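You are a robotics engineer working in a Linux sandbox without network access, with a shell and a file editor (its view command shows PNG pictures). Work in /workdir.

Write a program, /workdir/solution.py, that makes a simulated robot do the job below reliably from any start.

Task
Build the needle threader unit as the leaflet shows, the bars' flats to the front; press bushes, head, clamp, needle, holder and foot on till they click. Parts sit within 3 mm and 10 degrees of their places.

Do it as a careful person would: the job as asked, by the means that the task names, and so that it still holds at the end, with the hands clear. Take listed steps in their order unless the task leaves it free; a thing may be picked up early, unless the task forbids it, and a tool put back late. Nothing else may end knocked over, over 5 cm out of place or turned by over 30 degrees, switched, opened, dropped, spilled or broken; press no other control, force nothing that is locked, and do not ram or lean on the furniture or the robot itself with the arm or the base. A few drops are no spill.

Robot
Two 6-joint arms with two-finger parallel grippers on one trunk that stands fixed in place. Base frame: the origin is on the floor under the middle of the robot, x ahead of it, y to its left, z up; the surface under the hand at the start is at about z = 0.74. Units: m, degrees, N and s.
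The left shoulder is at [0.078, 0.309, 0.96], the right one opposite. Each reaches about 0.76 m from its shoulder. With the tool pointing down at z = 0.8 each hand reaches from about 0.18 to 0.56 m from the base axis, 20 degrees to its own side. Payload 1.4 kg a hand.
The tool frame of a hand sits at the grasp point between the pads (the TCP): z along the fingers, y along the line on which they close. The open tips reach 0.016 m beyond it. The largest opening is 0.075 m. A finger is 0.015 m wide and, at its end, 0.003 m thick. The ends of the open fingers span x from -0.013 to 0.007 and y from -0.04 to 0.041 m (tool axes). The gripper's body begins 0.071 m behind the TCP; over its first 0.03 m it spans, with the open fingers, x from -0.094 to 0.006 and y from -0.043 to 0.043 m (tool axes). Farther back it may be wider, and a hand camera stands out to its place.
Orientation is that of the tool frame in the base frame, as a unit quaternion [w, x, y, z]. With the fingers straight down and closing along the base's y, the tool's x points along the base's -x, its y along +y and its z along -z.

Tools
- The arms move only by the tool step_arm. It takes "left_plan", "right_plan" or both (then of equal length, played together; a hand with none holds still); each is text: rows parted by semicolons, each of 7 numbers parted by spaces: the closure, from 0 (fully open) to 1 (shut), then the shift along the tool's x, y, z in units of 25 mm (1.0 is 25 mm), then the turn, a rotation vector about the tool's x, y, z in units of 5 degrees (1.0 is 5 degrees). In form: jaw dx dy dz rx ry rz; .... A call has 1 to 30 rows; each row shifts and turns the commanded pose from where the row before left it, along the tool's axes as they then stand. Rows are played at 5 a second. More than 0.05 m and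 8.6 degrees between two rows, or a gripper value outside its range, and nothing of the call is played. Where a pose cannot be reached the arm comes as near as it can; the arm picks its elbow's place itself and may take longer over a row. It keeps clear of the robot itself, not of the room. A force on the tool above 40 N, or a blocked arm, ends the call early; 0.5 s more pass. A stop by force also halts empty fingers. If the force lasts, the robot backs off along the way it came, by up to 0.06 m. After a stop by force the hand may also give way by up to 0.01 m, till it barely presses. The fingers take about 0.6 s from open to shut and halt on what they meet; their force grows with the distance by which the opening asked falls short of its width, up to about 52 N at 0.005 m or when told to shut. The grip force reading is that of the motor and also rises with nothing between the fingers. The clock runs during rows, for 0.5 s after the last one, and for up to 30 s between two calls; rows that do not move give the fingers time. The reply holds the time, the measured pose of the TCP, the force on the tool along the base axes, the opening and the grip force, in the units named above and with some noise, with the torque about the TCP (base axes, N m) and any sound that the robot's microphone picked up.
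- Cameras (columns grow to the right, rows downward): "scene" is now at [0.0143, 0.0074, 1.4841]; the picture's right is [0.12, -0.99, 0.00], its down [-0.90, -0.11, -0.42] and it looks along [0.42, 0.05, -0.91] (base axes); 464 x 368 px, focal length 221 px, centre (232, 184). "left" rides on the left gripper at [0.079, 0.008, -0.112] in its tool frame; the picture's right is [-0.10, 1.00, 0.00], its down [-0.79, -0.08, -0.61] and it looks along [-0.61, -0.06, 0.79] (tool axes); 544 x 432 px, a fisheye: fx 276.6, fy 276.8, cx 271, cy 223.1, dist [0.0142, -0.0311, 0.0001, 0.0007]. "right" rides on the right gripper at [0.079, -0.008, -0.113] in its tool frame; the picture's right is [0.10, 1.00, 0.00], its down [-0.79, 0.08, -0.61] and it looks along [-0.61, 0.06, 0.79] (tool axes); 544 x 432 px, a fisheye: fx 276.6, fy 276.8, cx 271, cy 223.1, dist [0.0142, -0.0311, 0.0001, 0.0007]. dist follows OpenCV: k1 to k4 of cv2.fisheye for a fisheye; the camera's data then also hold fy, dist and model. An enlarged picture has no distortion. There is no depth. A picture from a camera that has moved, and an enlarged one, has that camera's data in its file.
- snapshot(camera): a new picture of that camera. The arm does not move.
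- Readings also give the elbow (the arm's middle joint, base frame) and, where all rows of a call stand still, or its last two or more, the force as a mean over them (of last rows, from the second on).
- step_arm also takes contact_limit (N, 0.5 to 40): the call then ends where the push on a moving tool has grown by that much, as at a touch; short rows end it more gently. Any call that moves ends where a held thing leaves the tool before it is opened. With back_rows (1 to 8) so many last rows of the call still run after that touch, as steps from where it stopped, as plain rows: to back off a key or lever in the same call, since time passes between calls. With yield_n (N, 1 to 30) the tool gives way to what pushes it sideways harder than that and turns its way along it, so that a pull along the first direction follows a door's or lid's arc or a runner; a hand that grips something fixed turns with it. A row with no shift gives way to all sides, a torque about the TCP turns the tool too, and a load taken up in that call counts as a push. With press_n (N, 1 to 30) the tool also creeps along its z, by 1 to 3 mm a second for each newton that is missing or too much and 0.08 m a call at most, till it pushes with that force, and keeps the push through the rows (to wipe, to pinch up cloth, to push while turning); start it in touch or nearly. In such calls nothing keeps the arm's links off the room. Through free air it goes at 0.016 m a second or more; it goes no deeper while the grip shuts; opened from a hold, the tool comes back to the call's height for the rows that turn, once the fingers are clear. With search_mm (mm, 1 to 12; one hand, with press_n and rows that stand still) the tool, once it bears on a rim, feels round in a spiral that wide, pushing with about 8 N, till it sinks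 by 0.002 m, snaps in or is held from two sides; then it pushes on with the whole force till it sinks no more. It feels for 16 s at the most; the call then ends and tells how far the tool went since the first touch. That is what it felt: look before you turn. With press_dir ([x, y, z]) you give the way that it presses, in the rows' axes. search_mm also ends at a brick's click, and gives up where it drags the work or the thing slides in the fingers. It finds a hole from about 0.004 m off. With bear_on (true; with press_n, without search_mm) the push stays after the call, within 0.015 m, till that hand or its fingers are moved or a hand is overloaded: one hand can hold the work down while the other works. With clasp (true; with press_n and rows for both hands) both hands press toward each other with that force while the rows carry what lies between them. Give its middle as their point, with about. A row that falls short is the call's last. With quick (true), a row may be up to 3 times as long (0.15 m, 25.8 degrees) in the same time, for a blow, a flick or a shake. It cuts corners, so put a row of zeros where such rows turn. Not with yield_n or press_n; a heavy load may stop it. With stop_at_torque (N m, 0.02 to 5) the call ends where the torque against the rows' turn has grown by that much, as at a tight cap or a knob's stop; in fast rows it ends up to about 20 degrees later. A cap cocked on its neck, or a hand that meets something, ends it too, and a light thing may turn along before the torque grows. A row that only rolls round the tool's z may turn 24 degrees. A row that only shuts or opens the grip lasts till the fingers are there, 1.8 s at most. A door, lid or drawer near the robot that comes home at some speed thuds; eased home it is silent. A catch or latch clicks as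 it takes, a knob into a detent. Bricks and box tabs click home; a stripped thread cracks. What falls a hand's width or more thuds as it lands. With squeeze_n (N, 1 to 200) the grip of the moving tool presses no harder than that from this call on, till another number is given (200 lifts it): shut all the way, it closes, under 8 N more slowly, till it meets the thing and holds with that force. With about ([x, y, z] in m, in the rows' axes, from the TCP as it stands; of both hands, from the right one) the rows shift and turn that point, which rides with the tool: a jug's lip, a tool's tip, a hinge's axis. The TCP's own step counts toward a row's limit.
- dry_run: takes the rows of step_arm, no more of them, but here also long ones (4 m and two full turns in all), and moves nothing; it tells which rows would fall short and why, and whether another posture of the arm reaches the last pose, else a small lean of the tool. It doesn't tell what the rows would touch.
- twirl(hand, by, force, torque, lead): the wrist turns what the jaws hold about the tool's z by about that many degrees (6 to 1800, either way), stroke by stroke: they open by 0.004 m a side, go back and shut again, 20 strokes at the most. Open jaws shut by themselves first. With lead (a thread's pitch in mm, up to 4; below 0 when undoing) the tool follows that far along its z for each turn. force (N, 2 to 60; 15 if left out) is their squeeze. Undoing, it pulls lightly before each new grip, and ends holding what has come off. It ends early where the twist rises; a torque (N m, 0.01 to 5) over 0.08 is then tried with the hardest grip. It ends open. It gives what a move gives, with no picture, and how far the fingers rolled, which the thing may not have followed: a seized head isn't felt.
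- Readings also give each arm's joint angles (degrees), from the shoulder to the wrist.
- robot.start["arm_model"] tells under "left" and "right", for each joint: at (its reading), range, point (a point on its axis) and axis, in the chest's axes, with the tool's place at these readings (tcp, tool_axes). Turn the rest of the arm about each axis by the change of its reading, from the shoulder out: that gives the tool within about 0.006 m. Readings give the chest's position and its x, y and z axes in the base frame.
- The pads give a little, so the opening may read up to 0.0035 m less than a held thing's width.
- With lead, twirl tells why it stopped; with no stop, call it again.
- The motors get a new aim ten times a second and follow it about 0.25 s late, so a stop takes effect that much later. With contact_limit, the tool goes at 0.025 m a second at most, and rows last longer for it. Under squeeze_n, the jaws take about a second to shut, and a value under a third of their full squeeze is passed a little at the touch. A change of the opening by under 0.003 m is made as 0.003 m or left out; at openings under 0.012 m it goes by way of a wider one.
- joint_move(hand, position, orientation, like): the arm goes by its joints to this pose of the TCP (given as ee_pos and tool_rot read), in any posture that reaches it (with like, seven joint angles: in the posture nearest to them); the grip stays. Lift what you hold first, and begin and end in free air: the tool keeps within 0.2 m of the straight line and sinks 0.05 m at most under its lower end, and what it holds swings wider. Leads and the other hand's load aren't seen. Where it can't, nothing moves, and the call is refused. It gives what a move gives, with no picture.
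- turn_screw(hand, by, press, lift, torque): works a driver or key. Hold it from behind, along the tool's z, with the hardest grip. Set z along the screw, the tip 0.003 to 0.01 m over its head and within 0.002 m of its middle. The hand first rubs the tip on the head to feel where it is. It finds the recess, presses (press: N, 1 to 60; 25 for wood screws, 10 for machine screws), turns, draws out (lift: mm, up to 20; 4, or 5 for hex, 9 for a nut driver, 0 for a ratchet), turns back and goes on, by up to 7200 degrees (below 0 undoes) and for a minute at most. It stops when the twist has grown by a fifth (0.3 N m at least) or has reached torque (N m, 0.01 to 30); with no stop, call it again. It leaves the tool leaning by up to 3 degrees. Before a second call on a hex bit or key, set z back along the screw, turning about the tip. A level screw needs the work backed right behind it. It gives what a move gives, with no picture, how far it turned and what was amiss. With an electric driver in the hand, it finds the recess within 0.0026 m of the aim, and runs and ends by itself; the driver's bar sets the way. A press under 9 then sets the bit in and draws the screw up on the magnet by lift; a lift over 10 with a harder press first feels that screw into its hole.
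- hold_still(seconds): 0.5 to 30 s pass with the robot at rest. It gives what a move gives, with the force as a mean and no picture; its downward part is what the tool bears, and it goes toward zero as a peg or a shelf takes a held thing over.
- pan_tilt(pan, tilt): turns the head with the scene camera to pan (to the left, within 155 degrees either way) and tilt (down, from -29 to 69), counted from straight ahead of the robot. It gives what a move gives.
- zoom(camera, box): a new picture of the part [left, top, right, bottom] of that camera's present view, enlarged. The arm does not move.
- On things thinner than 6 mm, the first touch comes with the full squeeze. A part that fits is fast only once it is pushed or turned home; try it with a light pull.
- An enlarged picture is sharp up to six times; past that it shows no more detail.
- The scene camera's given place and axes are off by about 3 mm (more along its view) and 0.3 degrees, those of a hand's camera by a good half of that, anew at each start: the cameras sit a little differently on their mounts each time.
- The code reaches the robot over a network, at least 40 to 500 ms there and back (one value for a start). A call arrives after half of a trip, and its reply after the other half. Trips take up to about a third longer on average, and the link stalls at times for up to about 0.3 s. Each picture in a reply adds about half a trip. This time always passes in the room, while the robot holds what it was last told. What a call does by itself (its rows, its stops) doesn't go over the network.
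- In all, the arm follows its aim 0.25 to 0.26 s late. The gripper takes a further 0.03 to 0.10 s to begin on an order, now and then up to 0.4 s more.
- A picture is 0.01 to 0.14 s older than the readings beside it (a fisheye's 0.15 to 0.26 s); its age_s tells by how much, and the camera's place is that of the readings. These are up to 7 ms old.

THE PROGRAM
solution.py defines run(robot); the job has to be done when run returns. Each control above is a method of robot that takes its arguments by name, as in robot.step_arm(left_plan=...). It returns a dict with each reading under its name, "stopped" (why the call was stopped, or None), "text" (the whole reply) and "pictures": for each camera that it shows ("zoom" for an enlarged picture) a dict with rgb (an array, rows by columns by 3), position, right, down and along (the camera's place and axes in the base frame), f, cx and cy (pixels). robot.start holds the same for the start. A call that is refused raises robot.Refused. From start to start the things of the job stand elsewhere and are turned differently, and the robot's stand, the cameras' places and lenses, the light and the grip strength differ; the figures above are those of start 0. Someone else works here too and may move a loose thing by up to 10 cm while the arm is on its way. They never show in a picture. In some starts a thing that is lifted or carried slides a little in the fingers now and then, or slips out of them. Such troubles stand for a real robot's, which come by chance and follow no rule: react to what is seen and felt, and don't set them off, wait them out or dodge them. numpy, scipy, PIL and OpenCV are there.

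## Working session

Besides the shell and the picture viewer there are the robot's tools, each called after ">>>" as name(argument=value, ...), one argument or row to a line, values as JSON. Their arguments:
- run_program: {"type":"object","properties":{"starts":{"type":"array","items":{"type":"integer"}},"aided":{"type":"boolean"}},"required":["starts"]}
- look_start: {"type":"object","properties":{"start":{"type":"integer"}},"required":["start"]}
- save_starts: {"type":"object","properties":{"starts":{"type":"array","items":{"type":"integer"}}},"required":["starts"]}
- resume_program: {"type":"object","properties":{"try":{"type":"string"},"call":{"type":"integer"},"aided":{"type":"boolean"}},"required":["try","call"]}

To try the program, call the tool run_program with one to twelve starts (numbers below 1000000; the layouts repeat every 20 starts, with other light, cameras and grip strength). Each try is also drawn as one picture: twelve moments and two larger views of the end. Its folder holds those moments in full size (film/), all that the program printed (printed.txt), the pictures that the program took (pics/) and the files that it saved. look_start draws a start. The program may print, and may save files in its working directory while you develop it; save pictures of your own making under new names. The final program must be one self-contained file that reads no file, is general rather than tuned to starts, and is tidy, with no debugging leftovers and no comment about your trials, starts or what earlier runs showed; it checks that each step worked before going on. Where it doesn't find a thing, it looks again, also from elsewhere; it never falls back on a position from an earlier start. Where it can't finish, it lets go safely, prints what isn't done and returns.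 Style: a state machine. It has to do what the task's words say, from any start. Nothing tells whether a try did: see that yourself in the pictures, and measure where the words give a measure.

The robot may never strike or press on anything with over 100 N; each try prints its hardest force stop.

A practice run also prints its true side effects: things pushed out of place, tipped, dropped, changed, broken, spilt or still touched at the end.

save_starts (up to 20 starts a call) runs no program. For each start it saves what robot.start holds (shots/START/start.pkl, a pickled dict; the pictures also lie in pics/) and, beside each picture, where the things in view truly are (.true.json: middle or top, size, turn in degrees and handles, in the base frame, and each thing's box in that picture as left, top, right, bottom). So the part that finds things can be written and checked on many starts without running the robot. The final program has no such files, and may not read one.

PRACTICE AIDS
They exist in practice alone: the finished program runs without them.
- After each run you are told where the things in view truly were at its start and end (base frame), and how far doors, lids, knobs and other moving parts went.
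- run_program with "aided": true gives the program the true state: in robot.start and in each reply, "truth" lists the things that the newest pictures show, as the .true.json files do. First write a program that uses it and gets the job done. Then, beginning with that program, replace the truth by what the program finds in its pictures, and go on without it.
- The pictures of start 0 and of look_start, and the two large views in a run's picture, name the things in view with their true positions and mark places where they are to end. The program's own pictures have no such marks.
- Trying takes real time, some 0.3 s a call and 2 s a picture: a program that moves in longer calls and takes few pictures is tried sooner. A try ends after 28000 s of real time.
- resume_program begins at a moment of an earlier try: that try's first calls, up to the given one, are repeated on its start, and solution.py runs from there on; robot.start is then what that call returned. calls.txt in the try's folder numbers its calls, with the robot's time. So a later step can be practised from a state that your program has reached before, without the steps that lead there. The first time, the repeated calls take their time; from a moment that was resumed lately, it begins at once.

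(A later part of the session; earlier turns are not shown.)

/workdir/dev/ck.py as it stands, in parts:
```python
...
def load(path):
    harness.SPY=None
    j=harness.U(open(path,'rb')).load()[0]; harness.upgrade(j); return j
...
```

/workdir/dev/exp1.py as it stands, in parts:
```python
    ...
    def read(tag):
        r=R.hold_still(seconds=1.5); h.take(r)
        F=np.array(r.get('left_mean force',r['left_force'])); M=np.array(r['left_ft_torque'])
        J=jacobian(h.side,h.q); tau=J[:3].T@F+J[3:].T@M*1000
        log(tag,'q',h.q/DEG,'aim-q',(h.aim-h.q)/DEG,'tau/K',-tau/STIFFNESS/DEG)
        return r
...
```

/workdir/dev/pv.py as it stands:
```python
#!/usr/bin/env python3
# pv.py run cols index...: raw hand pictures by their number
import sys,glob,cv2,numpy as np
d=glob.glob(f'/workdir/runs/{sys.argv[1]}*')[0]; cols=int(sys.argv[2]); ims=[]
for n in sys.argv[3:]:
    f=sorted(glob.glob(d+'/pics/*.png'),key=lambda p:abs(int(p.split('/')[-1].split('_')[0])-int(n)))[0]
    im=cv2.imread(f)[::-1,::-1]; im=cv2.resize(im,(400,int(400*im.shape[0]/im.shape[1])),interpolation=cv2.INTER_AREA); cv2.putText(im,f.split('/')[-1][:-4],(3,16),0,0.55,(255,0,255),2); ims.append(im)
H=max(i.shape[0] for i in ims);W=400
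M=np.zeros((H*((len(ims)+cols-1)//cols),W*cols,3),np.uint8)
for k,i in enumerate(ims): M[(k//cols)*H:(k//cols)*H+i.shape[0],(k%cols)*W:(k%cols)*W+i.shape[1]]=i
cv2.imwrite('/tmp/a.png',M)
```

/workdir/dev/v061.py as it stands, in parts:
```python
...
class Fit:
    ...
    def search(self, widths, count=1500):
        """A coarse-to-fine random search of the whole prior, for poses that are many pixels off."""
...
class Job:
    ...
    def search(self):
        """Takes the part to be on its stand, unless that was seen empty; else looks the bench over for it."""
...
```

>>> run_program(
  starts=[572,573,574,575,576,577,578,579,581,582,583,585],
)

```text
start 572: the program ran to its end; ended at 1483 s after 771 calls; force stops 0; side effects: none; picture: runs/061_start572/film.png
truly, at the start (base frame, m): threader shaft middle [0.52, 0.14, 0.812], turned -90.0 degrees; needle bar middle [0.521, -0.13, 0.818], turned -90.0 degrees; presser bar middle [0.521, -0.195, 0.835], turned -90.0 degrees; oil ring middle [0.45, -0.13, 0.764], turned -90.0 degrees; presser spring middle [0.45, -0.195, 0.778], turned -90.0 degrees; presser collar middle [0.45, -0.26, 0.765], turned -90.0 degrees; return spring middle [0.52, 0.205, 0.772], turned -90.0 degrees; threader lever middle [0.45, 0.155, 0.766], turned -90.0 degrees; stop collar middle [0.45, 0.23, 0.765], turned -90.0 degrees; bronze bush middle [0.292, 0.009, 0.761], turned 31.0 degrees; threader head middle [0.395, 0.136, 0.767], turned -90.0 degrees; needle clamp middle [0.39, -0.136, 0.77], turned -90.0 degrees; foot holder middle [0.388, -0.195, 0.771], turned -90.0 degrees; zigzag foot middle [0.385, -0.26, 0.765], turned -90.0 degrees
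truly, at the end (base frame, m): threader shaft middle [0.442, 0.021, 0.838], turned -91.0 degrees; needle bar middle [0.449, -0.007, 0.844], turned -91.0 degrees; presser bar middle [0.467, -0.007, 0.861], turned -90.0 degrees; oil ring middle [0.448, -0.007, 0.861], turned -105.0 degrees; presser spring middle [0.468, -0.007, 0.874], turned -106.0 degrees; presser collar middle [0.467, -0.007, 0.895], turned -84.0 degrees; return spring middle [0.442, 0.022, 0.86], turned -166.0 degrees; threader lever middle [0.442, 0.036, 0.876], turned -92.0 degrees; stop collar middle [0.442, 0.022, 0.883], turned -143.0 degrees; bronze bush middle [0.448, -0.007, 0.849], turned -36.0 degrees; bronze bush middle [0.467, -0.007, 0.849], turned 21.0 degrees; threader head middle [0.446, 0.018, 0.893], turned -90.0 degrees; needle clamp middle [0.448, -0.014, 0.91], turned -91.0 degrees; machine needle middle [0.448, -0.007, 0.931], turned -91.0 degrees; foot holder middle [0.465, -0.007, 0.944], turned -90.0 degrees; zigzag foot middle [0.453, -0.007, 0.952], turned -89.0 degrees
All parts are fitted.

start 573: the program ran to its end; ended at 1743 s after 865 calls; force stops 1, the hardest at 42 N; side effects: tu head is still touched; picture: runs/061_start573/film.png
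truly, at the start (base frame, m): threader shaft middle [0.42, 0.24, 0.812], turned -90.0 degrees; needle bar middle [0.421, -0.03, 0.818], turned -90.0 degrees; presser bar middle [0.421, -0.095, 0.835], turned -90.0 degrees; oil ring middle [0.35, -0.03, 0.764], turned -90.0 degrees; presser spring middle [0.35, -0.095, 0.778], turned -90.0 degrees; presser collar middle [0.35, -0.16, 0.765], turned -90.0 degrees; return spring middle [0.42, 0.305, 0.772], turned -90.0 degrees; threader lever middle [0.35, 0.255, 0.766], turned -90.0 degrees; stop collar middle [0.35, 0.33, 0.765], turned -90.0 degrees; bronze bush middle [0.507, 0.235, 0.748], turned -146.0 degrees; bronze bush middle [0.409, 0.003, 0.761], turned -22.0 degrees; threader head middle [0.295, 0.236, 0.767], turned -90.0 degrees; needle clamp middle [0.29, -0.036, 0.77], turned -90.0 degrees; foot holder middle [0.288, -0.095, 0.771], turned -90.0 degrees; zigzag foot middle [0.285, -0.16, 0.765], turned -90.0 degrees; head frame middle [0.35, 0.105, 0.818], turned -90.0 degrees
truly, at the end (base frame, m): needle bar middle [0.394, 0.108, 0.844], turned -48.0 degrees; machine needle middle [0.231, 0.012, 0.754], turned -4.0 degrees; foot holder middle [0.229, -0.053, 0.765], turned -98.0 degrees; zigzag foot middle [0.226, -0.118, 0.763], turned -97.0 degrees; head frame middle [0.387, 0.118, 0.818], turned -53.0 degrees; threader parts board middle [0.3, 0.14, 0.758], turned -96.0 degrees; threader leaflet middle [0.633, 0.113, 0.873], turned -91.0 degrees
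carry was cut short: stopped in row 10 (left hand): the force on the tool passed its limit at 42 N (the readings are from after the stop); the commanded pose is now the measured one
grasp was cut short: the hand has stopped short
grasp was cut short: the hand has stopped short
grasp was cut short: the hand has stopped short
grasp was cut short: the hand has stopped short
approach was cut short: the pictures do not show the bench where it should be
grasp was cut short: the hand has stopped short
grasp was cut short: the hand has stopped short
grasp was cut short: the hand has stopped short
grasp was cut short: the hand has stopped short
recover was cut short: the hand has stopped short
recover was cut short: the hand has stopped short
recover was cut short: the hand has stopped short
recover was cut short: the hand has stopped short
recover was cut short: the hand has stopped short
recover was cut short: the hand has stopped short
recover was cut short: the hand has stopped short
grasp was cut short: the hand has stopped short
grasp was cut short: the hand has stopped short
grasp was cut short: the hand has stopped short
grasp was cut short: the hand has stopped short
grasp was cut short: the hand has stopped short
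grasp was cut short: the hand has stopped short
grasp was cut short: the hand has stopped short
grasp was cut short: the hand has stopped short
grasp was cut short: the hand has stopped short
Not done: needle, holder, foot

start 574: the program ran to its end; ended at 1187 s after 659 calls; force stops 0; side effects: none; picture: runs/061_start574/film.png
truly, at the start (base frame, m): threader shaft middle [0.47, 0.29, 0.812], turned -90.0 degrees; needle bar middle [0.471, 0.02, 0.818], turned -90.0 degrees; presser bar middle [0.471, -0.045, 0.835], turned -90.0 degrees; oil ring middle [0.4, 0.02, 0.764], turned -90.0 degrees; presser spring middle [0.4, -0.045, 0.778], turned -90.0 degrees; presser collar middle [0.4, -0.11, 0.765], turned -90.0 degrees; return spring middle [0.47, 0.355, 0.772], turned -90.0 degrees; threader lever middle [0.4, 0.305, 0.766], turned -90.0 degrees; stop collar middle [0.4, 0.38, 0.765], turned -90.0 degrees; bronze bush middle [0.312, 0.349, 0.761], turned -128.0 degrees; bronze bush middle [0.305, 0.387, 0.761], turned 135.0 degrees; threader head middle [0.345, 0.286, 0.767], turned -90.0 degrees; needle clamp middle [0.34, 0.014, 0.77], turned -90.0 degrees; foot holder middle [0.338, -0.045, 0.771], turned -90.0 degrees; zigzag foot middle [0.335, -0.11, 0.765], turned -90.0 degrees; head frame middle [0.4, 0.155, 0.818], turned -90.0 degrees
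truly, at the end (base frame, m): threader shaft middle [0.392, 0.171, 0.838], turned -89.0 degrees; needle bar middle [0.399, 0.143, 0.844], turned -90.0 degrees; presser bar middle [0.417, 0.143, 0.861], turned -90.0 degrees; oil ring middle [0.398, 0.143, 0.861], turned -60.0 degrees; presser spring middle [0.417, 0.143, 0.874], turned -60.0 degrees; presser collar middle [0.417, 0.143, 0.895], turned -60.0 degrees; return spring middle [0.392, 0.171, 0.86], turned 166.0 degrees; threader lever middle [0.392, 0.186, 0.876], turned -92.0 degrees; stop collar middle [0.392, 0.172, 0.883], turned -148.0 degrees; bronze bush middle [0.417, 0.143, 0.849], turned -160.0 degrees; bronze bush middle [0.398, 0.143, 0.849], turned 89.0 degrees; threader head middle [0.397, 0.168, 0.893], turned -89.0 degrees; needle clamp middle [0.398, 0.137, 0.91], turned -89.0 degrees; machine needle middle [0.398, 0.143, 0.931], turned -91.0 degrees; foot holder middle [0.415, 0.143, 0.944], turned -90.0 degrees; zigzag foot middle [0.403, 0.143, 0.952], turned -89.0 degrees
All parts are fitted.

start 575: the program ran to its end; ended at 1457 s after 794 calls; force stops 0; side effects: none; picture: runs/061_start575/film.png
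truly, at the start (base frame, m): threader shaft middle [0.42, 0.14, 0.812], turned -90.0 degrees; needle bar middle [0.421, -0.13, 0.818], turned -90.0 degrees; presser bar middle [0.421, -0.195, 0.835], turned -90.0 degrees; oil ring middle [0.35, -0.13, 0.764], turned -90.0 degrees; presser spring middle [0.35, -0.195, 0.778], turned -90.0 degrees; presser collar middle [0.35, -0.26, 0.765], turned -90.0 degrees; return spring middle [0.42, 0.205, 0.772], turned -90.0 degrees; threader lever middle [0.35, 0.155, 0.766], turned -90.0 degrees; stop collar middle [0.35, 0.23, 0.765], turned -90.0 degrees; bronze bush middle [0.486, -0.071, 0.748], turned 15.0 degrees; bronze bush middle [0.367, -0.095, 0.761], turned 57.0 degrees; threader head middle [0.294, 0.136, 0.767], turned -90.0 degrees; needle clamp middle [0.29, -0.136, 0.77], turned -90.0 degrees; foot holder middle [0.288, -0.195, 0.771], turned -90.0 degrees; zigzag foot middle [0.285, -0.26, 0.765], turned -90.0 degrees; head frame middle [0.35, 0.005, 0.818], turned -90.0 degrees
truly, at the end (base frame, m): threader shaft middle [0.342, 0.021, 0.838], turned -89.0 degrees; needle bar middle [0.349, -0.007, 0.844], turned -90.0 degrees; presser bar middle [0.367, -0.007, 0.861], turned -90.0 degrees; oil ring middle [0.348, -0.007, 0.861], turned -105.0 degrees; presser spring middle [0.367, -0.007, 0.874], turned -105.0 degrees; presser collar middle [0.367, -0.007, 0.895], turned -90.0 degrees; return spring middle [0.342, 0.021, 0.86], turned -167.0 degrees; threader lever middle [0.342, 0.036, 0.876], turned -92.0 degrees; stop collar middle [0.342, 0.022, 0.883], turned -120.0 degrees; bronze bush middle [0.348, -0.007, 0.849], turned 27.0 degrees; bronze bush middle [0.367, -0.007, 0.849], turned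 53.0 degrees; threader head middle [0.346, 0.018, 0.893], turned -88.0 degrees; needle clamp middle [0.348, -0.013, 0.91], turned -90.0 degrees; machine needle middle [0.348, -0.007, 0.931], turned -91.0 degrees; foot holder middle [0.364, -0.007, 0.944], turned -90.0 degrees; zigzag foot middle [0.353, -0.007, 0.952], turned -90.0 degrees
All parts are fitted.

start 576: the program ran to its end; ended at 1362 s after 755 calls; force stops 0; side effects: none; picture: runs/061_start576/film.png
truly, at the start (base frame, m): threader shaft middle [0.47, 0.09, 0.812], turned -90.0 degrees; needle bar middle [0.471, -0.18, 0.818], turned -90.0 degrees; presser bar middle [0.471, -0.245, 0.835], turned -90.0 degrees; oil ring middle [0.4, -0.18, 0.764], turned -90.0 degrees; presser spring middle [0.4, -0.245, 0.778], turned -90.0 degrees; presser collar middle [0.4, -0.31, 0.765], turned -90.0 degrees; return spring middle [0.47, 0.155, 0.772], turned -90.0 degrees; threader lever middle [0.4, 0.105, 0.766], turned -90.0 degrees; stop collar middle [0.4, 0.18, 0.765], turned -90.0 degrees; bronze bush middle [0.498, 0.019, 0.761], turned -63.0 degrees; bronze bush middle [0.291, -0.102, 0.761], turned -47.0 degrees; threader head middle [0.344, 0.086, 0.767], turned -90.0 degrees; needle clamp middle [0.34, -0.186, 0.77], turned -90.0 degrees; foot holder middle [0.338, -0.245, 0.771], turned -90.0 degrees; zigzag foot middle [0.335, -0.31, 0.765], turned -90.0 degrees; head frame middle [0.4, -0.045, 0.818], turned -90.0 degrees
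truly, at the end (base frame, m): threader shaft middle [0.392, -0.029, 0.838], turned -89.0 degrees; needle bar middle [0.399, -0.057, 0.844], turned -86.0 degrees; presser bar middle [0.417, -0.057, 0.861], turned -90.0 degrees; oil ring middle [0.398, -0.057, 0.861], turned -90.0 degrees; presser spring middle [0.417, -0.057, 0.874], turned -105.0 degrees; presser collar middle [0.417, -0.057, 0.895], turned -77.0 degrees; return spring middle [0.392, -0.029, 0.86], turned -166.0 degrees; threader lever middle [0.393, -0.014, 0.876], turned -92.0 degrees; stop collar middle [0.392, -0.028, 0.883], turned -124.0 degrees; bronze bush middle [0.398, -0.057, 0.849], turned -93.0 degrees; bronze bush middle [0.417, -0.057, 0.849], turned -58.0 degrees; threader head middle [0.397, -0.032, 0.893], turned -90.0 degrees; needle clamp middle [0.398, -0.064, 0.91], turned -90.0 degrees; machine needle middle [0.398, -0.057, 0.931], turned -90.0 degrees; foot holder middle [0.415, -0.057, 0.944], turned -90.0 degrees; zigzag foot middle [0.403, -0.057, 0.952], turned -90.0 degrees
All parts are fitted.

start 577: the program ran to its end; ended at 1294 s after 675 calls; force stops 0; side effects: none; picture: runs/061_start577/film.png
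truly, at the start (base frame, m): threader shaft middle [0.42, 0.09, 0.812], turned -90.0 degrees; needle bar middle [0.421, -0.18, 0.818], turned -90.0 degrees; presser bar middle [0.421, -0.245, 0.835], turned -90.0 degrees; oil ring middle [0.35, -0.18, 0.764], turned -90.0 degrees; presser spring middle [0.35, -0.245, 0.778], turned -90.0 degrees; presser collar middle [0.35, -0.31, 0.765], turned -90.0 degrees; return spring middle [0.42, 0.155, 0.772], turned -90.0 degrees; threader lever middle [0.35, 0.105, 0.766], turned -90.0 degrees; stop collar middle [0.35, 0.18, 0.765], turned -90.0 degrees; bronze bush middle [0.399, 0.119, 0.761], turned 164.0 degrees; bronze bush middle [0.21, -0.044, 0.761], turned 79.0 degrees; threader head middle [0.294, 0.086, 0.767], turned -90.0 degrees; needle clamp middle [0.29, -0.186, 0.77], turned -90.0 degrees; foot holder middle [0.288, -0.245, 0.771], turned -90.0 degrees; zigzag foot middle [0.285, -0.31, 0.765], turned -90.0 degrees; head frame middle [0.35, -0.045, 0.818], turned -90.0 degrees
truly, at the end (base frame, m): threader shaft middle [0.342, -0.029, 0.838], turned -89.0 degrees; needle bar middle [0.349, -0.057, 0.844], turned -90.0 degrees; presser bar middle [0.367, -0.057, 0.861], turned -91.0 degrees; oil ring middle [0.348, -0.057, 0.86], turned -104.0 degrees; presser spring middle [0.367, -0.057, 0.874], turned -90.0 degrees; presser collar middle [0.367, -0.057, 0.895], turned -74.0 degrees; return spring middle [0.342, -0.028, 0.86], turned -151.0 degrees; threader lever middle [0.342, -0.014, 0.876], turned -92.0 degrees; stop collar middle [0.342, -0.028, 0.883], turned -108.0 degrees; bronze bush middle [0.348, -0.057, 0.848], turned 178.0 degrees; bronze bush middle [0.367, -0.057, 0.849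], turned 122.0 degrees; threader head middle [0.346, -0.032, 0.893], turned -90.0 degrees; needle clamp middle [0.348, -0.063, 0.91], turned -90.0 degrees; machine needle middle [0.348, -0.057, 0.931], turned -91.0 degrees; foot holder middle [0.364, -0.057, 0.944], turned -91.0 degrees; zigzag foot middle [0.353, -0.057, 0.952], turned -91.0 degrees
All parts are fitted.

start 578: the program ran to its end; ended at 1581 s after 754 calls; force stops 0; side effects: none; picture: runs/061_start578/film.png
truly, at the start (base frame, m): threader shaft middle [0.57, 0.24, 0.812], turned -90.0 degrees; needle bar middle [0.571, -0.03, 0.818], turned -90.0 degrees; presser bar middle [0.571, -0.095, 0.835], turned -90.0 degrees; oil ring middle [0.5, -0.03, 0.764], turned -90.0 degrees; presser spring middle [0.5, -0.095, 0.778], turned -90.0 degrees; presser collar middle [0.5, -0.16, 0.765], turned -90.0 degrees; threader lever middle [0.5, 0.255, 0.766], turned -90.0 degrees; stop collar middle [0.5, 0.33, 0.765], turned -90.0 degrees; bronze bush middle [0.58, 0.019, 0.761], turned -111.0 degrees; bronze bush middle [0.328, 0.066, 0.761], turned -56.0 degrees; threader head middle [0.445, 0.236, 0.767], turned -90.0 degrees; needle clamp middle [0.44, -0.036, 0.77], turned -90.0 degrees; foot holder middle [0.438, -0.095, 0.771], turned -90.0 degrees; zigzag foot middle [0.435, -0.16, 0.765], turned -90.0 degrees; head frame middle [0.5, 0.105, 0.818], turned -90.0 degrees; threader parts board middle [0.475, 0.105, 0.758], turned -90.0 degrees
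truly, at the end (base frame, m): threader shaft middle [0.492, 0.121, 0.838], turned -90.0 degrees; needle bar middle [0.499, 0.093, 0.844], turned -91.0 degrees; presser bar middle [0.518, 0.093, 0.861], turned -92.0 degrees; oil ring middle [0.498, 0.093, 0.861], turned -60.0 degrees; presser spring middle [0.518, 0.093, 0.874], turned -44.0 degrees; presser collar middle [0.517, 0.093, 0.895], turned -60.0 degrees; return spring middle [0.492, 0.121, 0.86], turned -178.0 degrees; threader lever middle [0.492, 0.136, 0.876], turned -91.0 degrees; stop collar middle [0.492, 0.122, 0.883], turned -137.0 degrees; bronze bush middle [0.517, 0.093, 0.849], turned -131.0 degrees; bronze bush middle [0.498, 0.093, 0.849], turned -41.0 degrees; threader head middle [0.497, 0.118, 0.893], turned -88.0 degrees; needle clamp middle [0.499, 0.087, 0.91], turned -89.0 degrees; machine needle middle [0.498, 0.093, 0.931], turned -90.0 degrees; foot holder middle [0.515, 0.093, 0.944], turned -91.0 degrees; zigzag foot middle [0.503, 0.093, 0.953], turned -89.0 degrees
All parts are fitted.

start 579: the program ran to its end; ended at 1203 s after 673 calls; force stops 0; side effects: none; picture: runs/061_start579/film.png
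truly, at the start (base frame, m): threader shaft middle [0.57, 0.29, 0.812], turned -90.0 degrees; needle bar middle [0.571, 0.02, 0.818], turned -90.0 degrees; presser bar middle [0.571, -0.045, 0.835], turned -90.0 degrees; oil ring middle [0.5, 0.02, 0.764], turned -90.0 degrees; presser spring middle [0.5, -0.045, 0.778], turned -90.0 degrees; presser collar middle [0.5, -0.11, 0.765], turned -90.0 degrees; threader lever middle [0.5, 0.305, 0.766], turned -90.0 degrees; stop collar middle [0.5, 0.38, 0.765], turned -90.0 degrees; bronze bush middle [0.347, 0.312, 0.761], turned -14.0 degrees; threader head middle [0.445, 0.286, 0.767], turned -90.0 degrees; needle clamp middle [0.44, 0.014, 0.77], turned -90.0 degrees; foot holder middle [0.438, -0.045, 0.771], turned -90.0 degrees; zigzag foot middle [0.435, -0.11, 0.765], turned -90.0 degrees
truly, at the end (base frame, m): threader shaft middle [0.492, 0.171, 0.838], turned -90.0 degrees; needle bar middle [0.498, 0.143, 0.844], turned -90.0 degrees; presser bar middle [0.517, 0.143, 0.861], turned -90.0 degrees; oil ring middle [0.498, 0.143, 0.861], turned -61.0 degrees; presser spring middle [0.517, 0.143, 0.874], turned -42.0 degrees; presser collar middle [0.517, 0.143, 0.895], turned -60.0 degrees; return spring middle [0.492, 0.171, 0.86], turned -179.0 degrees; threader lever middle [0.492, 0.186, 0.876], turned -90.0 degrees; stop collar middle [0.491, 0.172, 0.883], turned -143.0 degrees; bronze bush middle [0.498, 0.143, 0.849], turned -164.0 degrees; bronze bush middle [0.517, 0.143, 0.849], turned -32.0 degrees; threader head middle [0.496, 0.168, 0.893], turned -89.0 degrees; needle clamp middle [0.498, 0.136, 0.91], turned -90.0 degrees; machine needle middle [0.498, 0.143, 0.931], turned -90.0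 degrees; foot holder middle [0.514, 0.143, 0.944], turned -91.0 degrees; zigzag foot middle [0.502, 0.143, 0.952], turned -89.0 degrees
All parts are fitted.

start 581: the program ran to its end; ended at 1290 s after 740 calls; force stops 0; side effects: none; picture: runs/061_start581/film.png
truly, at the start (base frame, m): threader shaft middle [0.47, 0.24, 0.812], turned -90.0 degrees; needle bar middle [0.471, -0.03, 0.818], turned -90.0 degrees; presser bar middle [0.471, -0.095, 0.835], turned -90.0 degrees; oil ring middle [0.4, -0.03, 0.764], turned -90.0 degrees; presser spring middle [0.4, -0.095, 0.778], turned -90.0 degrees; presser collar middle [0.4, -0.16, 0.765], turned -90.0 degrees; return spring middle [0.47, 0.305, 0.772], turned -90.0 degrees; threader lever middle [0.4, 0.255, 0.766], turned -90.0 degrees; stop collar middle [0.4, 0.33, 0.765], turned -90.0 degrees; bronze bush middle [0.474, 0.376, 0.761], turned 26.0 degrees; bronze bush middle [0.496, 0.277, 0.761], turned 84.0 degrees; threader head middle [0.345, 0.236, 0.767], turned -90.0 degrees; needle clamp middle [0.34, -0.036, 0.77], turned -90.0 degrees; foot holder middle [0.338, -0.095, 0.771], turned -90.0 degrees; zigzag foot middle [0.335, -0.16, 0.765], turned -90.0 degrees; head frame middle [0.4, 0.105, 0.818], turned -90.0 degrees
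truly, at the end (base frame, m): threader shaft middle [0.392, 0.121, 0.838], turned -90.0 degrees; needle bar middle [0.399, 0.093, 0.844], turned -90.0 degrees; presser bar middle [0.417, 0.093, 0.861], turned -90.0 degrees; oil ring middle [0.398, 0.093, 0.861], turned -45.0 degrees; presser spring middle [0.417, 0.093, 0.874], turned -45.0 degrees; presser collar middle [0.417, 0.093, 0.895], turned -74.0 degrees; return spring middle [0.391, 0.121, 0.86], turned 177.0 degrees; threader lever middle [0.392, 0.136, 0.876], turned -92.0 degrees; stop collar middle [0.391, 0.121, 0.883], turned -148.0 degrees; bronze bush middle [0.398, 0.093, 0.849], turned -17.0 degrees; bronze bush middle [0.417, 0.093, 0.849], turned 23.0 degrees; threader head middle [0.396, 0.118, 0.893], turned -89.0 degrees; needle clamp middle [0.398, 0.087, 0.91], turned -90.0 degrees; machine needle middle [0.398, 0.093, 0.931], turned -90.0 degrees; foot holder middle [0.415, 0.093, 0.944], turned -90.0 degrees; zigzag foot middle [0.403, 0.093, 0.952], turned -91.0 degrees
All parts are fitted.

start 582: the program ran to its end; ended at 1343 s after 774 calls; force stops 0; side effects: none; picture: runs/061_start582/film.png
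truly, at the start (base frame, m): threader shaft middle [0.52, 0.19, 0.812], turned -90.0 degrees; needle bar middle [0.521, -0.08, 0.818], turned -90.0 degrees; presser bar middle [0.521, -0.145, 0.835], turned -90.0 degrees; oil ring middle [0.45, -0.08, 0.764], turned -90.0 degrees; presser spring middle [0.45, -0.145, 0.778], turned -90.0 degrees; presser collar middle [0.45, -0.21, 0.765], turned -90.0 degrees; return spring middle [0.52, 0.255, 0.772], turned -90.0 degrees; threader lever middle [0.45, 0.205, 0.766], turned -90.0 degrees; stop collar middle [0.45, 0.28, 0.765], turned -90.0 degrees; bronze bush middle [0.574, 0.284, 0.761], turned 59.0 degrees; bronze bush middle [0.379, 0.267, 0.761], turned -52.0 degrees; threader head middle [0.395, 0.186, 0.767], turned -90.0 degrees; needle clamp middle [0.39, -0.086, 0.77], turned -90.0 degrees; foot holder middle [0.388, -0.145, 0.771], turned -90.0 degrees; zigzag foot middle [0.385, -0.21, 0.765], turned -90.0 degrees; head frame middle [0.45, 0.055, 0.818], turned -90.0 degrees
truly, at the end (base frame, m): threader shaft middle [0.443, 0.071, 0.838], turned -87.0 degrees; needle bar middle [0.448, 0.043, 0.844], turned -90.0 degrees; presser bar middle [0.467, 0.043, 0.861], turned -90.0 degrees; oil ring middle [0.448, 0.043, 0.861], turned -104.0 degrees; presser spring middle [0.467, 0.043, 0.874], turned -41.0 degrees; return spring middle [0.442, 0.071, 0.86], turned 172.0 degrees; threader lever middle [0.442, 0.086, 0.876], turned -91.0 degrees; stop collar middle [0.442, 0.072, 0.883], turned 162.0 degrees; bronze bush middle [0.448, 0.043, 0.849], turned 25.0 degrees; bronze bush middle [0.467, 0.043, 0.849], turned -86.0 degrees; threader head middle [0.446, 0.068, 0.893], turned -90.0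 degrees; needle clamp middle [0.448, 0.037, 0.91], turned -89.0 degrees; machine needle middle [0.448, 0.043, 0.931], turned -89.0 degrees; foot holder middle [0.464, 0.043, 0.944], turned -88.0 degrees; zigzag foot middle [0.453, 0.043, 0.952], turned -91.0 degrees
All parts are fitted.

start 583: the program ran to its end; ended at 1750 s after 894 calls; force stops 0; side effects: none; picture: runs/061_start583/film.png
truly, at the start (base frame, m): threader shaft middle [0.42, 0.09, 0.812], turned -90.0 degrees; needle bar middle [0.421, -0.18, 0.818], turned -90.0 degrees; presser bar middle [0.421, -0.245, 0.835], turned -90.0 degrees; oil ring middle [0.35, -0.18, 0.764], turned -90.0 degrees; presser spring middle [0.35, -0.245, 0.778], turned -90.0 degrees; presser collar middle [0.35, -0.31, 0.765], turned -90.0 degrees; return spring middle [0.42, 0.155, 0.772], turned -90.0 degrees; threader lever middle [0.35, 0.105, 0.766], turned -90.0 degrees; stop collar middle [0.35, 0.18, 0.765], turned -90.0 degrees; bronze bush middle [0.418, 0.056, 0.761], turned -30.0 degrees; bronze bush middle [0.458, 0.168, 0.761], turned -81.0 degrees; threader head middle [0.295, 0.086, 0.767], turned -90.0 degrees; needle clamp middle [0.29, -0.186, 0.77], turned -90.0 degrees; foot holder middle [0.288, -0.245, 0.771], turned -90.0 degrees; zigzag foot middle [0.285, -0.31, 0.765], turned -90.0 degrees; head frame middle [0.35, -0.045, 0.818], turned -90.0 degrees
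truly, at the end (base frame, m): threader shaft middle [0.342, -0.029, 0.838], turned -90.0 degrees; needle bar middle [0.349, -0.057, 0.844], turned -90.0 degrees; presser bar middle [0.367, -0.057, 0.861], turned -91.0 degrees; oil ring middle [0.348, -0.057, 0.86], turned -104.0 degrees; presser spring middle [0.367, -0.057, 0.874], turned -90.0 degrees; presser collar middle [0.367, -0.057, 0.895], turned -75.0 degrees; return spring middle [0.342, -0.029, 0.86], turned -166.0 degrees; threader lever middle [0.342, -0.014, 0.876], turned -91.0 degrees; stop collar middle [0.342, -0.028, 0.883], turned -106.0 degrees; bronze bush middle [0.348, -0.057, 0.848], turned -3.0 degrees; bronze bush middle [0.367, -0.057, 0.849], turned -114.0 degrees; threader head middle [0.346, -0.032, 0.893], turned -90.0 degrees; needle clamp middle [0.348, -0.064, 0.91], turned -90.0 degrees; machine needle middle [0.348, -0.057, 0.931], turned -91.0 degrees; foot holder middle [0.364, -0.057, 0.944], turned -91.0 degrees; zigzag foot middle [0.353, -0.057, 0.952], turned -90.0 degrees
All parts are fitted.

start 585: the program ran to its end; ended at 1396 s after 730 calls; force stops 0; side effects: none; picture: runs/061_start585/film.png
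truly, at the start (base frame, m): threader shaft middle [0.47, 0.14, 0.812], turned -90.0 degrees; needle bar middle [0.471, -0.13, 0.818], turned -90.0 degrees; presser bar middle [0.471, -0.195, 0.835], turned -90.0 degrees; oil ring middle [0.4, -0.13, 0.764], turned -90.0 degrees; presser spring middle [0.4, -0.195, 0.778], turned -90.0 degrees; presser collar middle [0.4, -0.26, 0.765], turned -90.0 degrees; return spring middle [0.47, 0.205, 0.772], turned -90.0 degrees; threader lever middle [0.4, 0.155, 0.766], turned -90.0 degrees; stop collar middle [0.4, 0.23, 0.765], turned -90.0 degrees; bronze bush middle [0.231, 0.145, 0.761], turned -23.0 degrees; bronze bush middle [0.523, 0.094, 0.761], turned 126.0 degrees; threader head middle [0.345, 0.136, 0.767], turned -90.0 degrees; needle clamp middle [0.34, -0.136, 0.77], turned -90.0 degrees; foot holder middle [0.338, -0.195, 0.771], turned -90.0 degrees; zigzag foot middle [0.335, -0.26, 0.765], turned -90.0 degrees; head frame middle [0.4, 0.005, 0.818], turned -90.0 degrees
truly, at the end (base frame, m): threader shaft middle [0.393, 0.021, 0.838], turned -88.0 degrees; needle bar middle [0.399, -0.007, 0.844], turned -89.0 degrees; presser bar middle [0.417, -0.007, 0.861], turned -89.0 degrees; oil ring middle [0.398, -0.007, 0.86], turned -105.0 degrees; presser spring middle [0.417, -0.007, 0.874], turned -104.0 degrees; presser collar middle [0.417, -0.007, 0.895], turned -72.0 degrees; return spring middle [0.392, 0.021, 0.86], turned -166.0 degrees; threader lever middle [0.392, 0.036, 0.876], turned -89.0 degrees; stop collar middle [0.393, 0.021, 0.883], turned -131.0 degrees; bronze bush middle [0.417, -0.007, 0.849], turned -78.0 degrees; bronze bush middle [0.398, -0.007, 0.848], turned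 126.0 degrees; threader head middle [0.397, 0.018, 0.893], turned -88.0 degrees; needle clamp middle [0.398, -0.014, 0.91], turned -90.0 degrees; machine needle middle [0.398, -0.007, 0.931], turned -90.0 degrees; foot holder middle [0.414, -0.007, 0.944], turned -90.0 degrees; zigzag foot middle [0.403, -0.007, 0.952], turned -90.0 degrees
All parts are fitted.
```

```bash
cd /workdir; grep -n hold_still runs/061_start573/calls.txt | head -12; python3 - <<'E'
import os,re
R='runs/061_start573'
calls=[l.split() for l in open(R+'/calls.txt')]
pc=[int(c[0]) for c in calls if c[-1] in('zoom','snapshot')]
pics=sorted(f for f in os.listdir(R+'/pics') if f.endswith('png') and not f.startswith('000'))
hs=[int(c[0]) for c in calls if c[-1]=='hold_still' and int(c[0])>50][0]
print(len(pc),len(pics),hs)
m=dict(zip(pc,pics))
print('; '.join(f"{c[0]} {c[1]} {m.get(int(c[0]),c[-1])}" for c in calls if hs-25<int(c[0])<hs+45))
E
```

```text
7:7 9.0 s hold_still
10:10 12.6 s hold_still
28:28 53.4 s hold_still
31:31 56.9 s hold_still
653:653 1340.1 s hold_still
655:655 1342.3 s hold_still
667:667 1357.4 s hold_still
677:677 1373.7 s hold_still
685:685 1385.4 s hold_still
693:693 1398.0 s hold_still
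705:705 1425.7 s hold_still
715:715 1453.6 s hold_still
212 212 653
629 1292.2 step_arm; 630 1293.8 step_arm; 631 1295.6 step_arm; 632 1298.0 step_arm; 633 1299.3 step_arm; 634 1300.9 step_arm; 635 1304.3 step_arm; 636 1304.7 696_zoom.png; 637 1306.9 joint_move; 638 1308.5 step_arm; 639 1315.5 step_arm; 640 1316.9 step_arm; 641 1317.2 701_left.png; 642 1317.8 702_zoom.png; 643 1321.3 step_arm; 644 1324.1 step_arm; 645 1325.5 step_arm; 646 1325.8 706_zoom.png; 647 1327.5 step_arm; 648 1328.8 step_arm; 649 1331.2 step_arm; 650 1331.5 710_zoom.png; 651 1334.8 step_arm; 652 1338.8 step_arm; 653 1340.1 hold_still; 654 1341.1 joint_move; 655 1342.3 hold_still; 656 1343.9 joint_move; 657 1346.4 step_arm; 658 1348.0 step_arm; 659 1348.3 720_left.png; 660 1348.9 721_left.png; 661 1349.5 722_left.png; 662 1350.1 723_left.png; 663 1350.8 724_left.png; 664 1351.2 725_zoom.png; 665 1355.1 step_arm; 666 1356.1 joint_move; 667 1357.4 hold_still; 668 1358.8 step_arm; 669 1363.2 step_arm; 670 1365.0 joint_move; 671 1366.4 step_arm; 672 1369.0 step_arm; 673 1369.3 734_left.png; 674 1369.9 735_zoom.png; 675 1371.4 step_arm; 676 1372.4 joint_move; 677 1373.7 hold_still; 678 1375.5 joint_move; 679 1377.0 step_arm; 680 1380.1 step_arm; 681 1380.3 742_left.png; 682 1381.0 743_zoom.png; 683 1383.1 step_arm; 684 1384.1 joint_move; 685 1385.4 hold_still; 686 1387.3 joint_move; 687 1388.7 step_arm; 688 1392.8 step_arm; 689 1393.1 750_left.png; 690 1393.7 751_zoom.png; 691 1395.7 step_arm; 692 1396.7 joint_move; 693 1398.0 hold_still; 694 1406.6 step_arm; 695 1410.6 step_arm; 696 1411.6 joint_move; 697 1413.2 step_arm
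```

View /workdir/runs/061_start573/film.png

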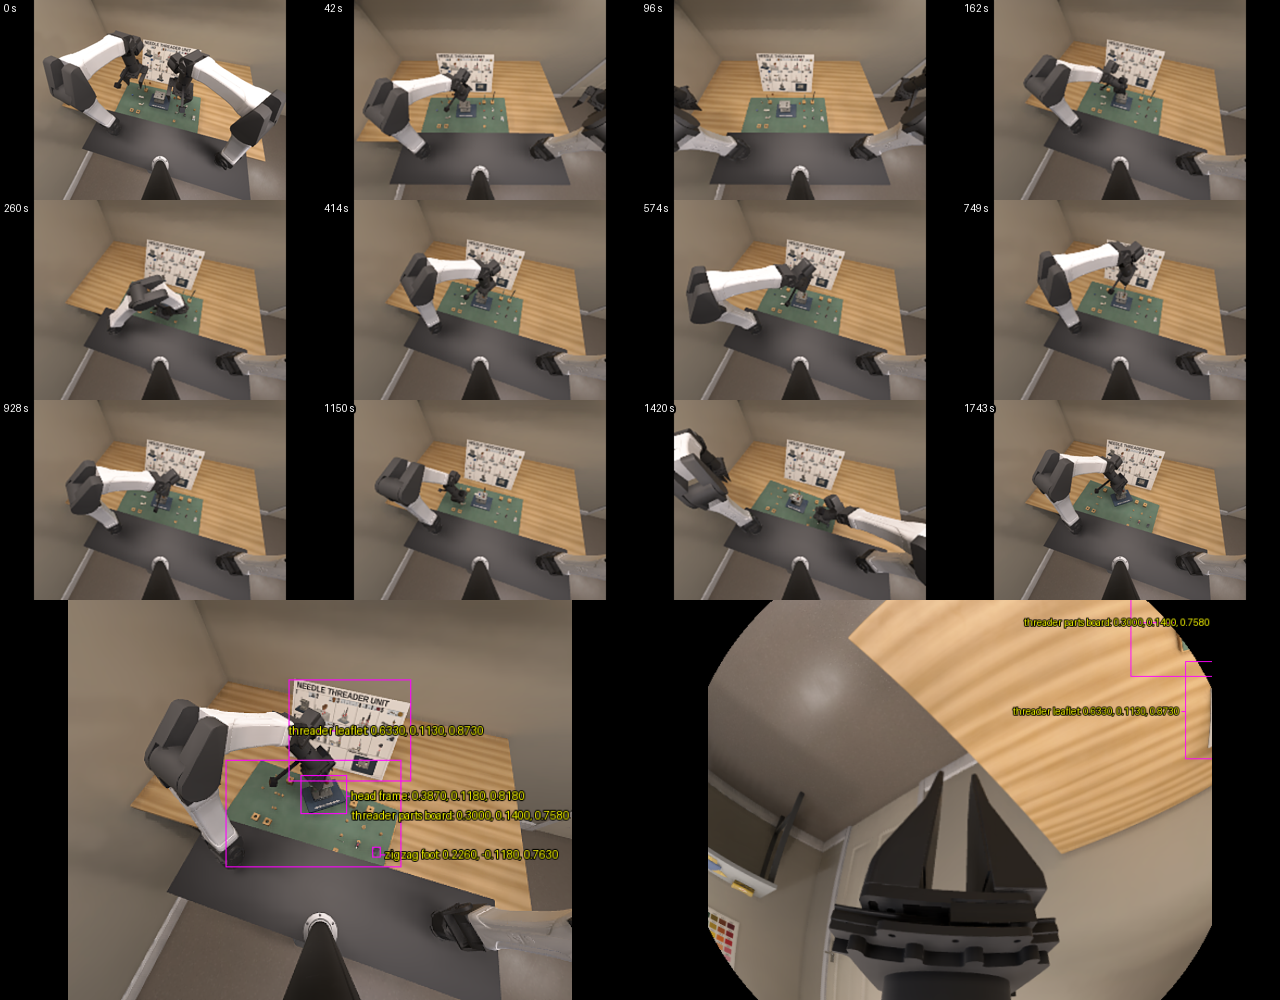

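```bash
cd /workdir; python3 dev/pv.py 061_start573 3 701 706 710 720 725 734; python3 - <<'E'
import json
for n in ('701_left','710_zoom','720_left','734_left'):
    j=json.load(open(f'/workdir/runs/061_start573/pics/{n}.json')); print(n,{k:j[k] for k in j if k in('position','along','down','right')})
E
grep -h "APPROACH needle " runs/05[2-7]*/log.txt | grep -v "needle bar" | cut -c1-100 | awk '{$1="";$2="";print}' | sort | uniq -c | sort -k7 | head -50
```

```text
701_left {'position': [0.2352, 0.0719, 0.9168], 'right': [0.9984, -0.0574, 0.0032], 'down': [-0.037, -0.599, 0.8], 'along': [-0.0439, -0.7987, -0.6001]}
710_zoom {'position': [0.2344, 0.0789, 0.8702], 'right': [0.9984, -0.0577, -0.0012], 'down': [-0.034, -0.605, 0.7955], 'along': [-0.0466, -0.7941, -0.606]}
720_left {'position': [0.2352, 0.12, 0.9119], 'right': [0.9985, -0.0556, 0.0073], 'down': [-0.0326, -0.4694, 0.8824], 'along': [-0.0456, -0.8813, -0.4705]}
734_left {'position': [0.207, 0.1144, 0.9331], 'right': [0.9884, -0.1506, -0.0212], 'down': [-0.0914, -0.7003, 0.708], 'along': [-0.1215, -0.6978, -0.706]}
      1   APPROACH needle left (-3, 45) (-122, 20) at [674. 151. 742.]
      1   APPROACH needle right (-3, 38) (-22, 20) at [ 668. -225. 741.]
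      1   APPROACH needle right (-9, 45) (-22, 20) at [ 674. -139. 742.]
      1   APPROACH needle left (-90, 16) (-90, 16) at [228. 18. 751.]
      1   APPROACH needle left (-90, 20) (-90, 20) at [233. -30. 752.]
      1   APPROACH needle left (-90, 20) (-90, 20) at [236. -30. 755.]
      1   APPROACH needle left (-90, 25) (-90, 25) at [ 228. -131. 751.]
      1   APPROACH needle left (-90, 25) (-90, 25) at [280. -32. 751.]
      1   APPROACH needle left (-90, 25) (-90, 25) at [281. -30. 748.]
      1   APPROACH needle left (-90, 25) (-90, 25) at [281. -32. 751.]
      1   APPROACH needle left (-90, 25) (-90, 25) at [283. -26. 754.]
      1   APPROACH needle left (-90, 25) (-90, 25) at [283. -29. 750.]
      1   APPROACH needle left (-90, 25) (-90, 25) at [283. -33. 753.]
      1   APPROACH needle left (-90, 30) (-90, 30) at [ 282. -118. 757.]
      1   APPROACH needle left (0, 25) (0, 25) at [328. -27. 755.]
      1   APPROACH needle left (0, 25) (0, 25) at [329. -27. 761.]
      1   APPROACH needle left (0, 25) (0, 25) at [331. -30. 750.]
      1   APPROACH needle left (0, 25) (0, 25) at [331. -75. 750.]
      1   APPROACH needle right (0, 30) (0, 30) at [ 332. -127. 761.]
      1   APPROACH needle right (0, 30) (0, 30) at [ 335. -135. 749.]
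      1   APPROACH needle left (0, 30) (0, 30) at [333. -82. 754.]
      1   APPROACH needle left (0, 30) (0, 30) at [334. -79. 758.]
      1   APPROACH needle left (0, 30) (0, 30) at [376. 20. 751.]
      1   APPROACH needle left (0, 30) (0, 30) at [377. -29. 754.]
      1   APPROACH needle left (0, 30) (0, 30) at [378. -29. 748.]
      1   APPROACH needle left (0, 30) (0, 30) at [378. -29. 752.]
      1   APPROACH needle left (0, 30) (0, 30) at [380. 24. 755.]
      1   APPROACH needle right (0, 40) (0, 40) at [ 378. -132. 752.]
      1   APPROACH needle right (0, 40) (0, 40) at [ 381. -133. 754.]
      1   APPROACH needle right (0, 40) (0, 40) at [ 382. -132. 757.]
      1   APPROACH needle right (0, 40) (0, 40) at [499. -9. 911.]
      2   APPROACH needle right (0, 50) (0, 50) at [ 381. -133. 754.]
      1   APPROACH needle left (-7, 45) (31, 20) at [667. 66. 741.]
      1   APPROACH needle left (-7, 45) (31, 20) at [669. 87. 741.]
      1   APPROACH needle left (-9, 45) (31, 20) at [670. 115. 742.]
      1   APPROACH needle right (90, 20) (90, 20) at [ 225. -134. 754.]
      1   APPROACH needle right (90, 20) (90, 20) at [ 227. -180. 753.]
      1   APPROACH needle right (90, 20) (90, 20) at [ 230. -131. 755.]
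      1   APPROACH needle right (90, 20) (90, 20) at [ 231. -177. 756.]
      1   APPROACH needle right (90, 20) (90, 20) at [ 235. -177. 752.]
      1   APPROACH needle right (90, 20) (90, 20) at [ 237. -183. 754.]
      1   APPROACH needle right (90, 25) (90, 25) at [ 274. -128. 749.]
      1   APPROACH needle right (90, 25) (90, 25) at [ 279. -131. 750.]
      1   APPROACH needle right (90, 35) (90, 35) at [ 329. -134. 753.]
```

View /tmp/a.png

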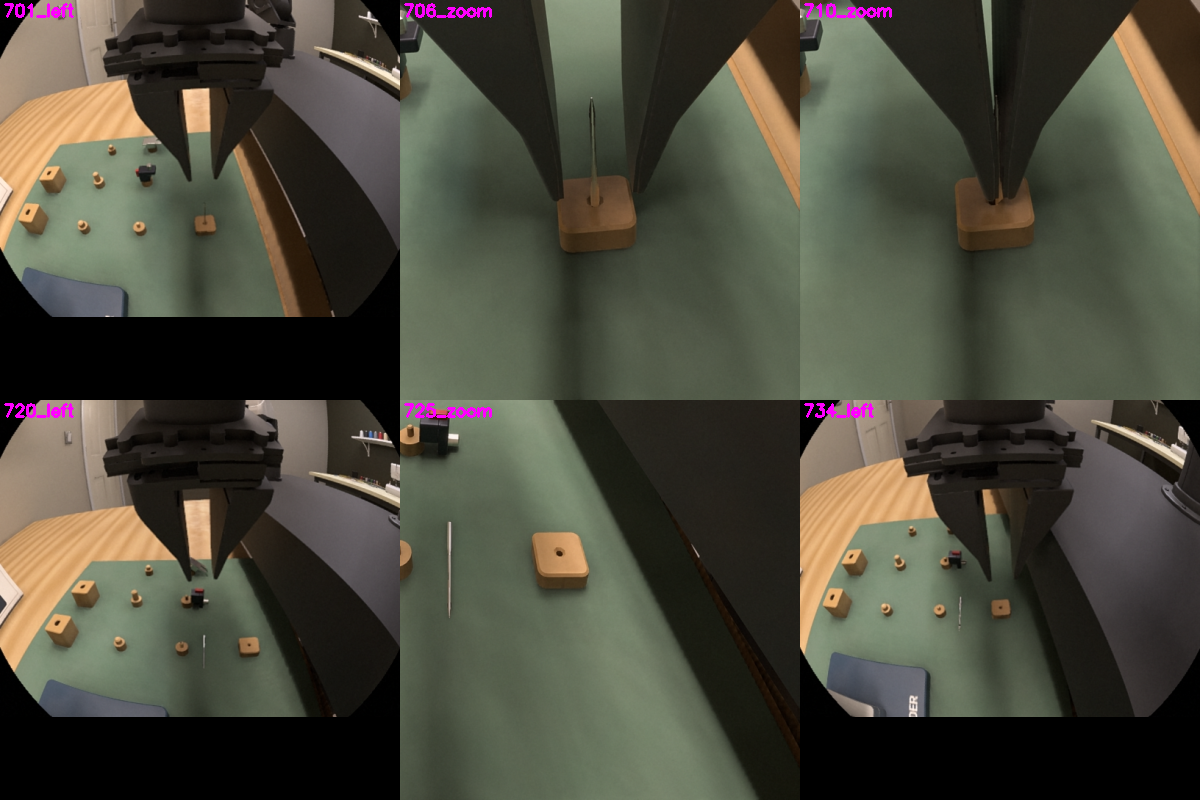

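```bash
cd /workdir; python3 - <<'E'
import glob,re
import numpy as np
rows=[]
for f in sorted(glob.glob('runs/0[45]*/log.txt')):
    L=open(f).read().split('\n')
    for i,l in enumerate(L):
        if ' LIFT ' in l:
            name=l.split(' LIFT ')[1].split(' gap')[0]
            prev=next((x for x in L[i-1::-1] if re.search(r' (GRASP|BACK_OFF) ',x)),'')
            for x in L[i+1:i+3]:
                m=re.search(r'slide (\d+) miss \[(.*?)\] F \[(.*?)\]',x)
                if m:
                    v=[float(a) for a in m[2].split()]; F=[float(a) for a in m[3].split()]
                    rows.append((v[2],name,int(m[1]),'back' if 'BACK' in prev else 'pick',F,f[5:17],l.split()[0])); break
z=np.array([r[0] for r in rows]); print(len(z),np.percentile(z,[0,1,10,50,90,99,100]))
for r in sorted(rows,reverse=True)[:14]: print(r)
print()
for r in sorted([r for r in rows if r[1]=='needle'],reverse=True)[:6]: print(r)
E
sed -n '/^def make_parts/,$p' src/s3*; grep -n "needle" src/s2* | head
```

```text
860 [-8.59   -4.6579 -2.66   -0.51    2.184   5.271  20.15  ]
(20.15, 'holder', 21, 'pick', [1.1, -0.3, -7.4], '043_start470', '1043')
(8.54, 'presser bar', 37, 'pick', [-0.2, -0.2, -0.8], '057_start544', '169')
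(8.52, 'presser bar', 37, 'pick', [0.3, -0.5, -1.5], '052_start488', '161')
(7.24, 'presser bar', 37, 'pick', [-1.1, 0.9, -2.4], '052_start470', '177')
(6.49, 'presser bar', 37, 'pick', [0.6, -0.8, -1.1], '052_start499', '171')
(6.4, 'presser bar', 37, 'pick', [-1.1, 0.8, -1.5], '054_start539', '160')
(6.02, 'presser bar', 37, 'pick', [1.6, -0.5, -0.4], '043_start479', '132')
(5.52, 'presser bar', 37, 'pick', [1.3, -1.5, -1.7], '043_start464', '160')
(5.33, 'head', 15, 'back', [-0.8, 0.4, -1.0], '054_start528', '654')
(5.23, 'foot', 21, 'pick', [0.8, -2.0, 0.2], '052_start499', '638')
(5.03, 'presser bar', 37, 'pick', [0.3, 0.0, -1.4], '054_start530', '191')
(4.64, 'presser bar', 37, 'pick', [1.6, -0.4, -0.7], '057_start546', '253')
(4.61, 'presser bar', 37, 'pick', [-1.2, 0.5, -0.3], '054_start524', '187')
(4.61, 'presser bar', 15, 'back', [-2.1, -1.1, -1.7], '043_start475', '154')

(1.89, 'needle', 21, 'pick', [-0.1, 1.2, 0.0], '054_start522', '597')
(1.71, 'needle', 15, 'back', [0.1, -0.6, -0.2], '054_start528', '907')
(1.35, 'needle', 15, 'back', [0.0, -1.3, -0.8], '054_start528', '924')
(1.03, 'needle', 15, 'back', [-0.8, -0.6, -0.9], '054_start528', '955')
(0.95, 'needle', 17, 'back', [-3.8, -2.5, -1.7], '054_start528', '859')
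(0.78, 'needle', 15, 'back', [1.7, 0.4, -1.0], '054_start528', '941')
def make_parts():
    """The parts in the leaflet's order."""
    bar, square, across = range(-32, 33, 8), (0,), (-90, 90)
    return [
        Part('rear bush', None, (17, -12, 87), 'frame', 96, (0, 0, 12.8), 16, press=27),
        Part('front bush', None, (-2, -12, 87), 'frame', 96, (0, 0, 12.8), 16, press=27),
        Part('presser bar', (70, -200, 0.2), (17, -12, 26), 'frame', 104, (0, 0, 90), 7, bar, lift=34),
        Part('needle bar', (70, -135, 0.2), (-2, -12, 26), 'frame', 104, (0, 0, 86), 7, bar, lift=34),
        Part('shaft', (70, 135, 0.2), (-8, 16, 26), 'frame', 96, (0, 0, 92), 4.8, bar, lift=34),
        Part('presser spring', (0, -200, 8.2), (17, -12, 104), 'presser bar', 190.5, (0, 0, 16), 12.5, lift=30),
        Part('return spring', (70, 200, 8.2), (-8, 16, 96), 'shaft', 143.5, (0, 0, 8), 9.8, lift=25),
        Part('oil ring', (0, -135, 8.2), (-2, -12, 104), 'needle bar', 156.5, (0, 0, 1.3), 14),
        Part('lever', (0, 135, 8.2), (-8, 16, 118), 'shaft', 143.5, (0, 14.75, -1), 42.5, square),
        Part('presser collar', (0, -265, 8.2), (17, -12, 138), 'presser bar', 190.5, (0, 0, 1.3), 14),
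        Part('stop collar', (0, 225, 8.2), (-8, 16, 126), 'shaft', 143.5, (0, 0, 1.6), 11),
        Part('head', (-60, 135, 8.2), (-8, 16, 135), 'shaft', 143.5, (0, 1.8, 2), 8.8, across, press=23),
        Part('clamp', (-60, -135, 8.2), (-2, -12, 148), 'needle bar', 156.5, (0, -6, 6), 25, square, press=23),
        Part('needle', (-120, -135, 0.2), (-2, -12, 158.3), 'clamp', 166, (0, 0, 10.8), 2, (*square, *across), press=17),
        Part('holder', (-60, -200, 8.2), (17, -12, 182), 'presser bar', 190.5, (0, 0, 2), 12, square, press=23),
        Part('foot', (-60, -265, 8.2), (9.5, -12, 196), 'holder', 201.5, (0, 0, 1.6), 15.6, square, press=23, cant=2.4),
    ]
```

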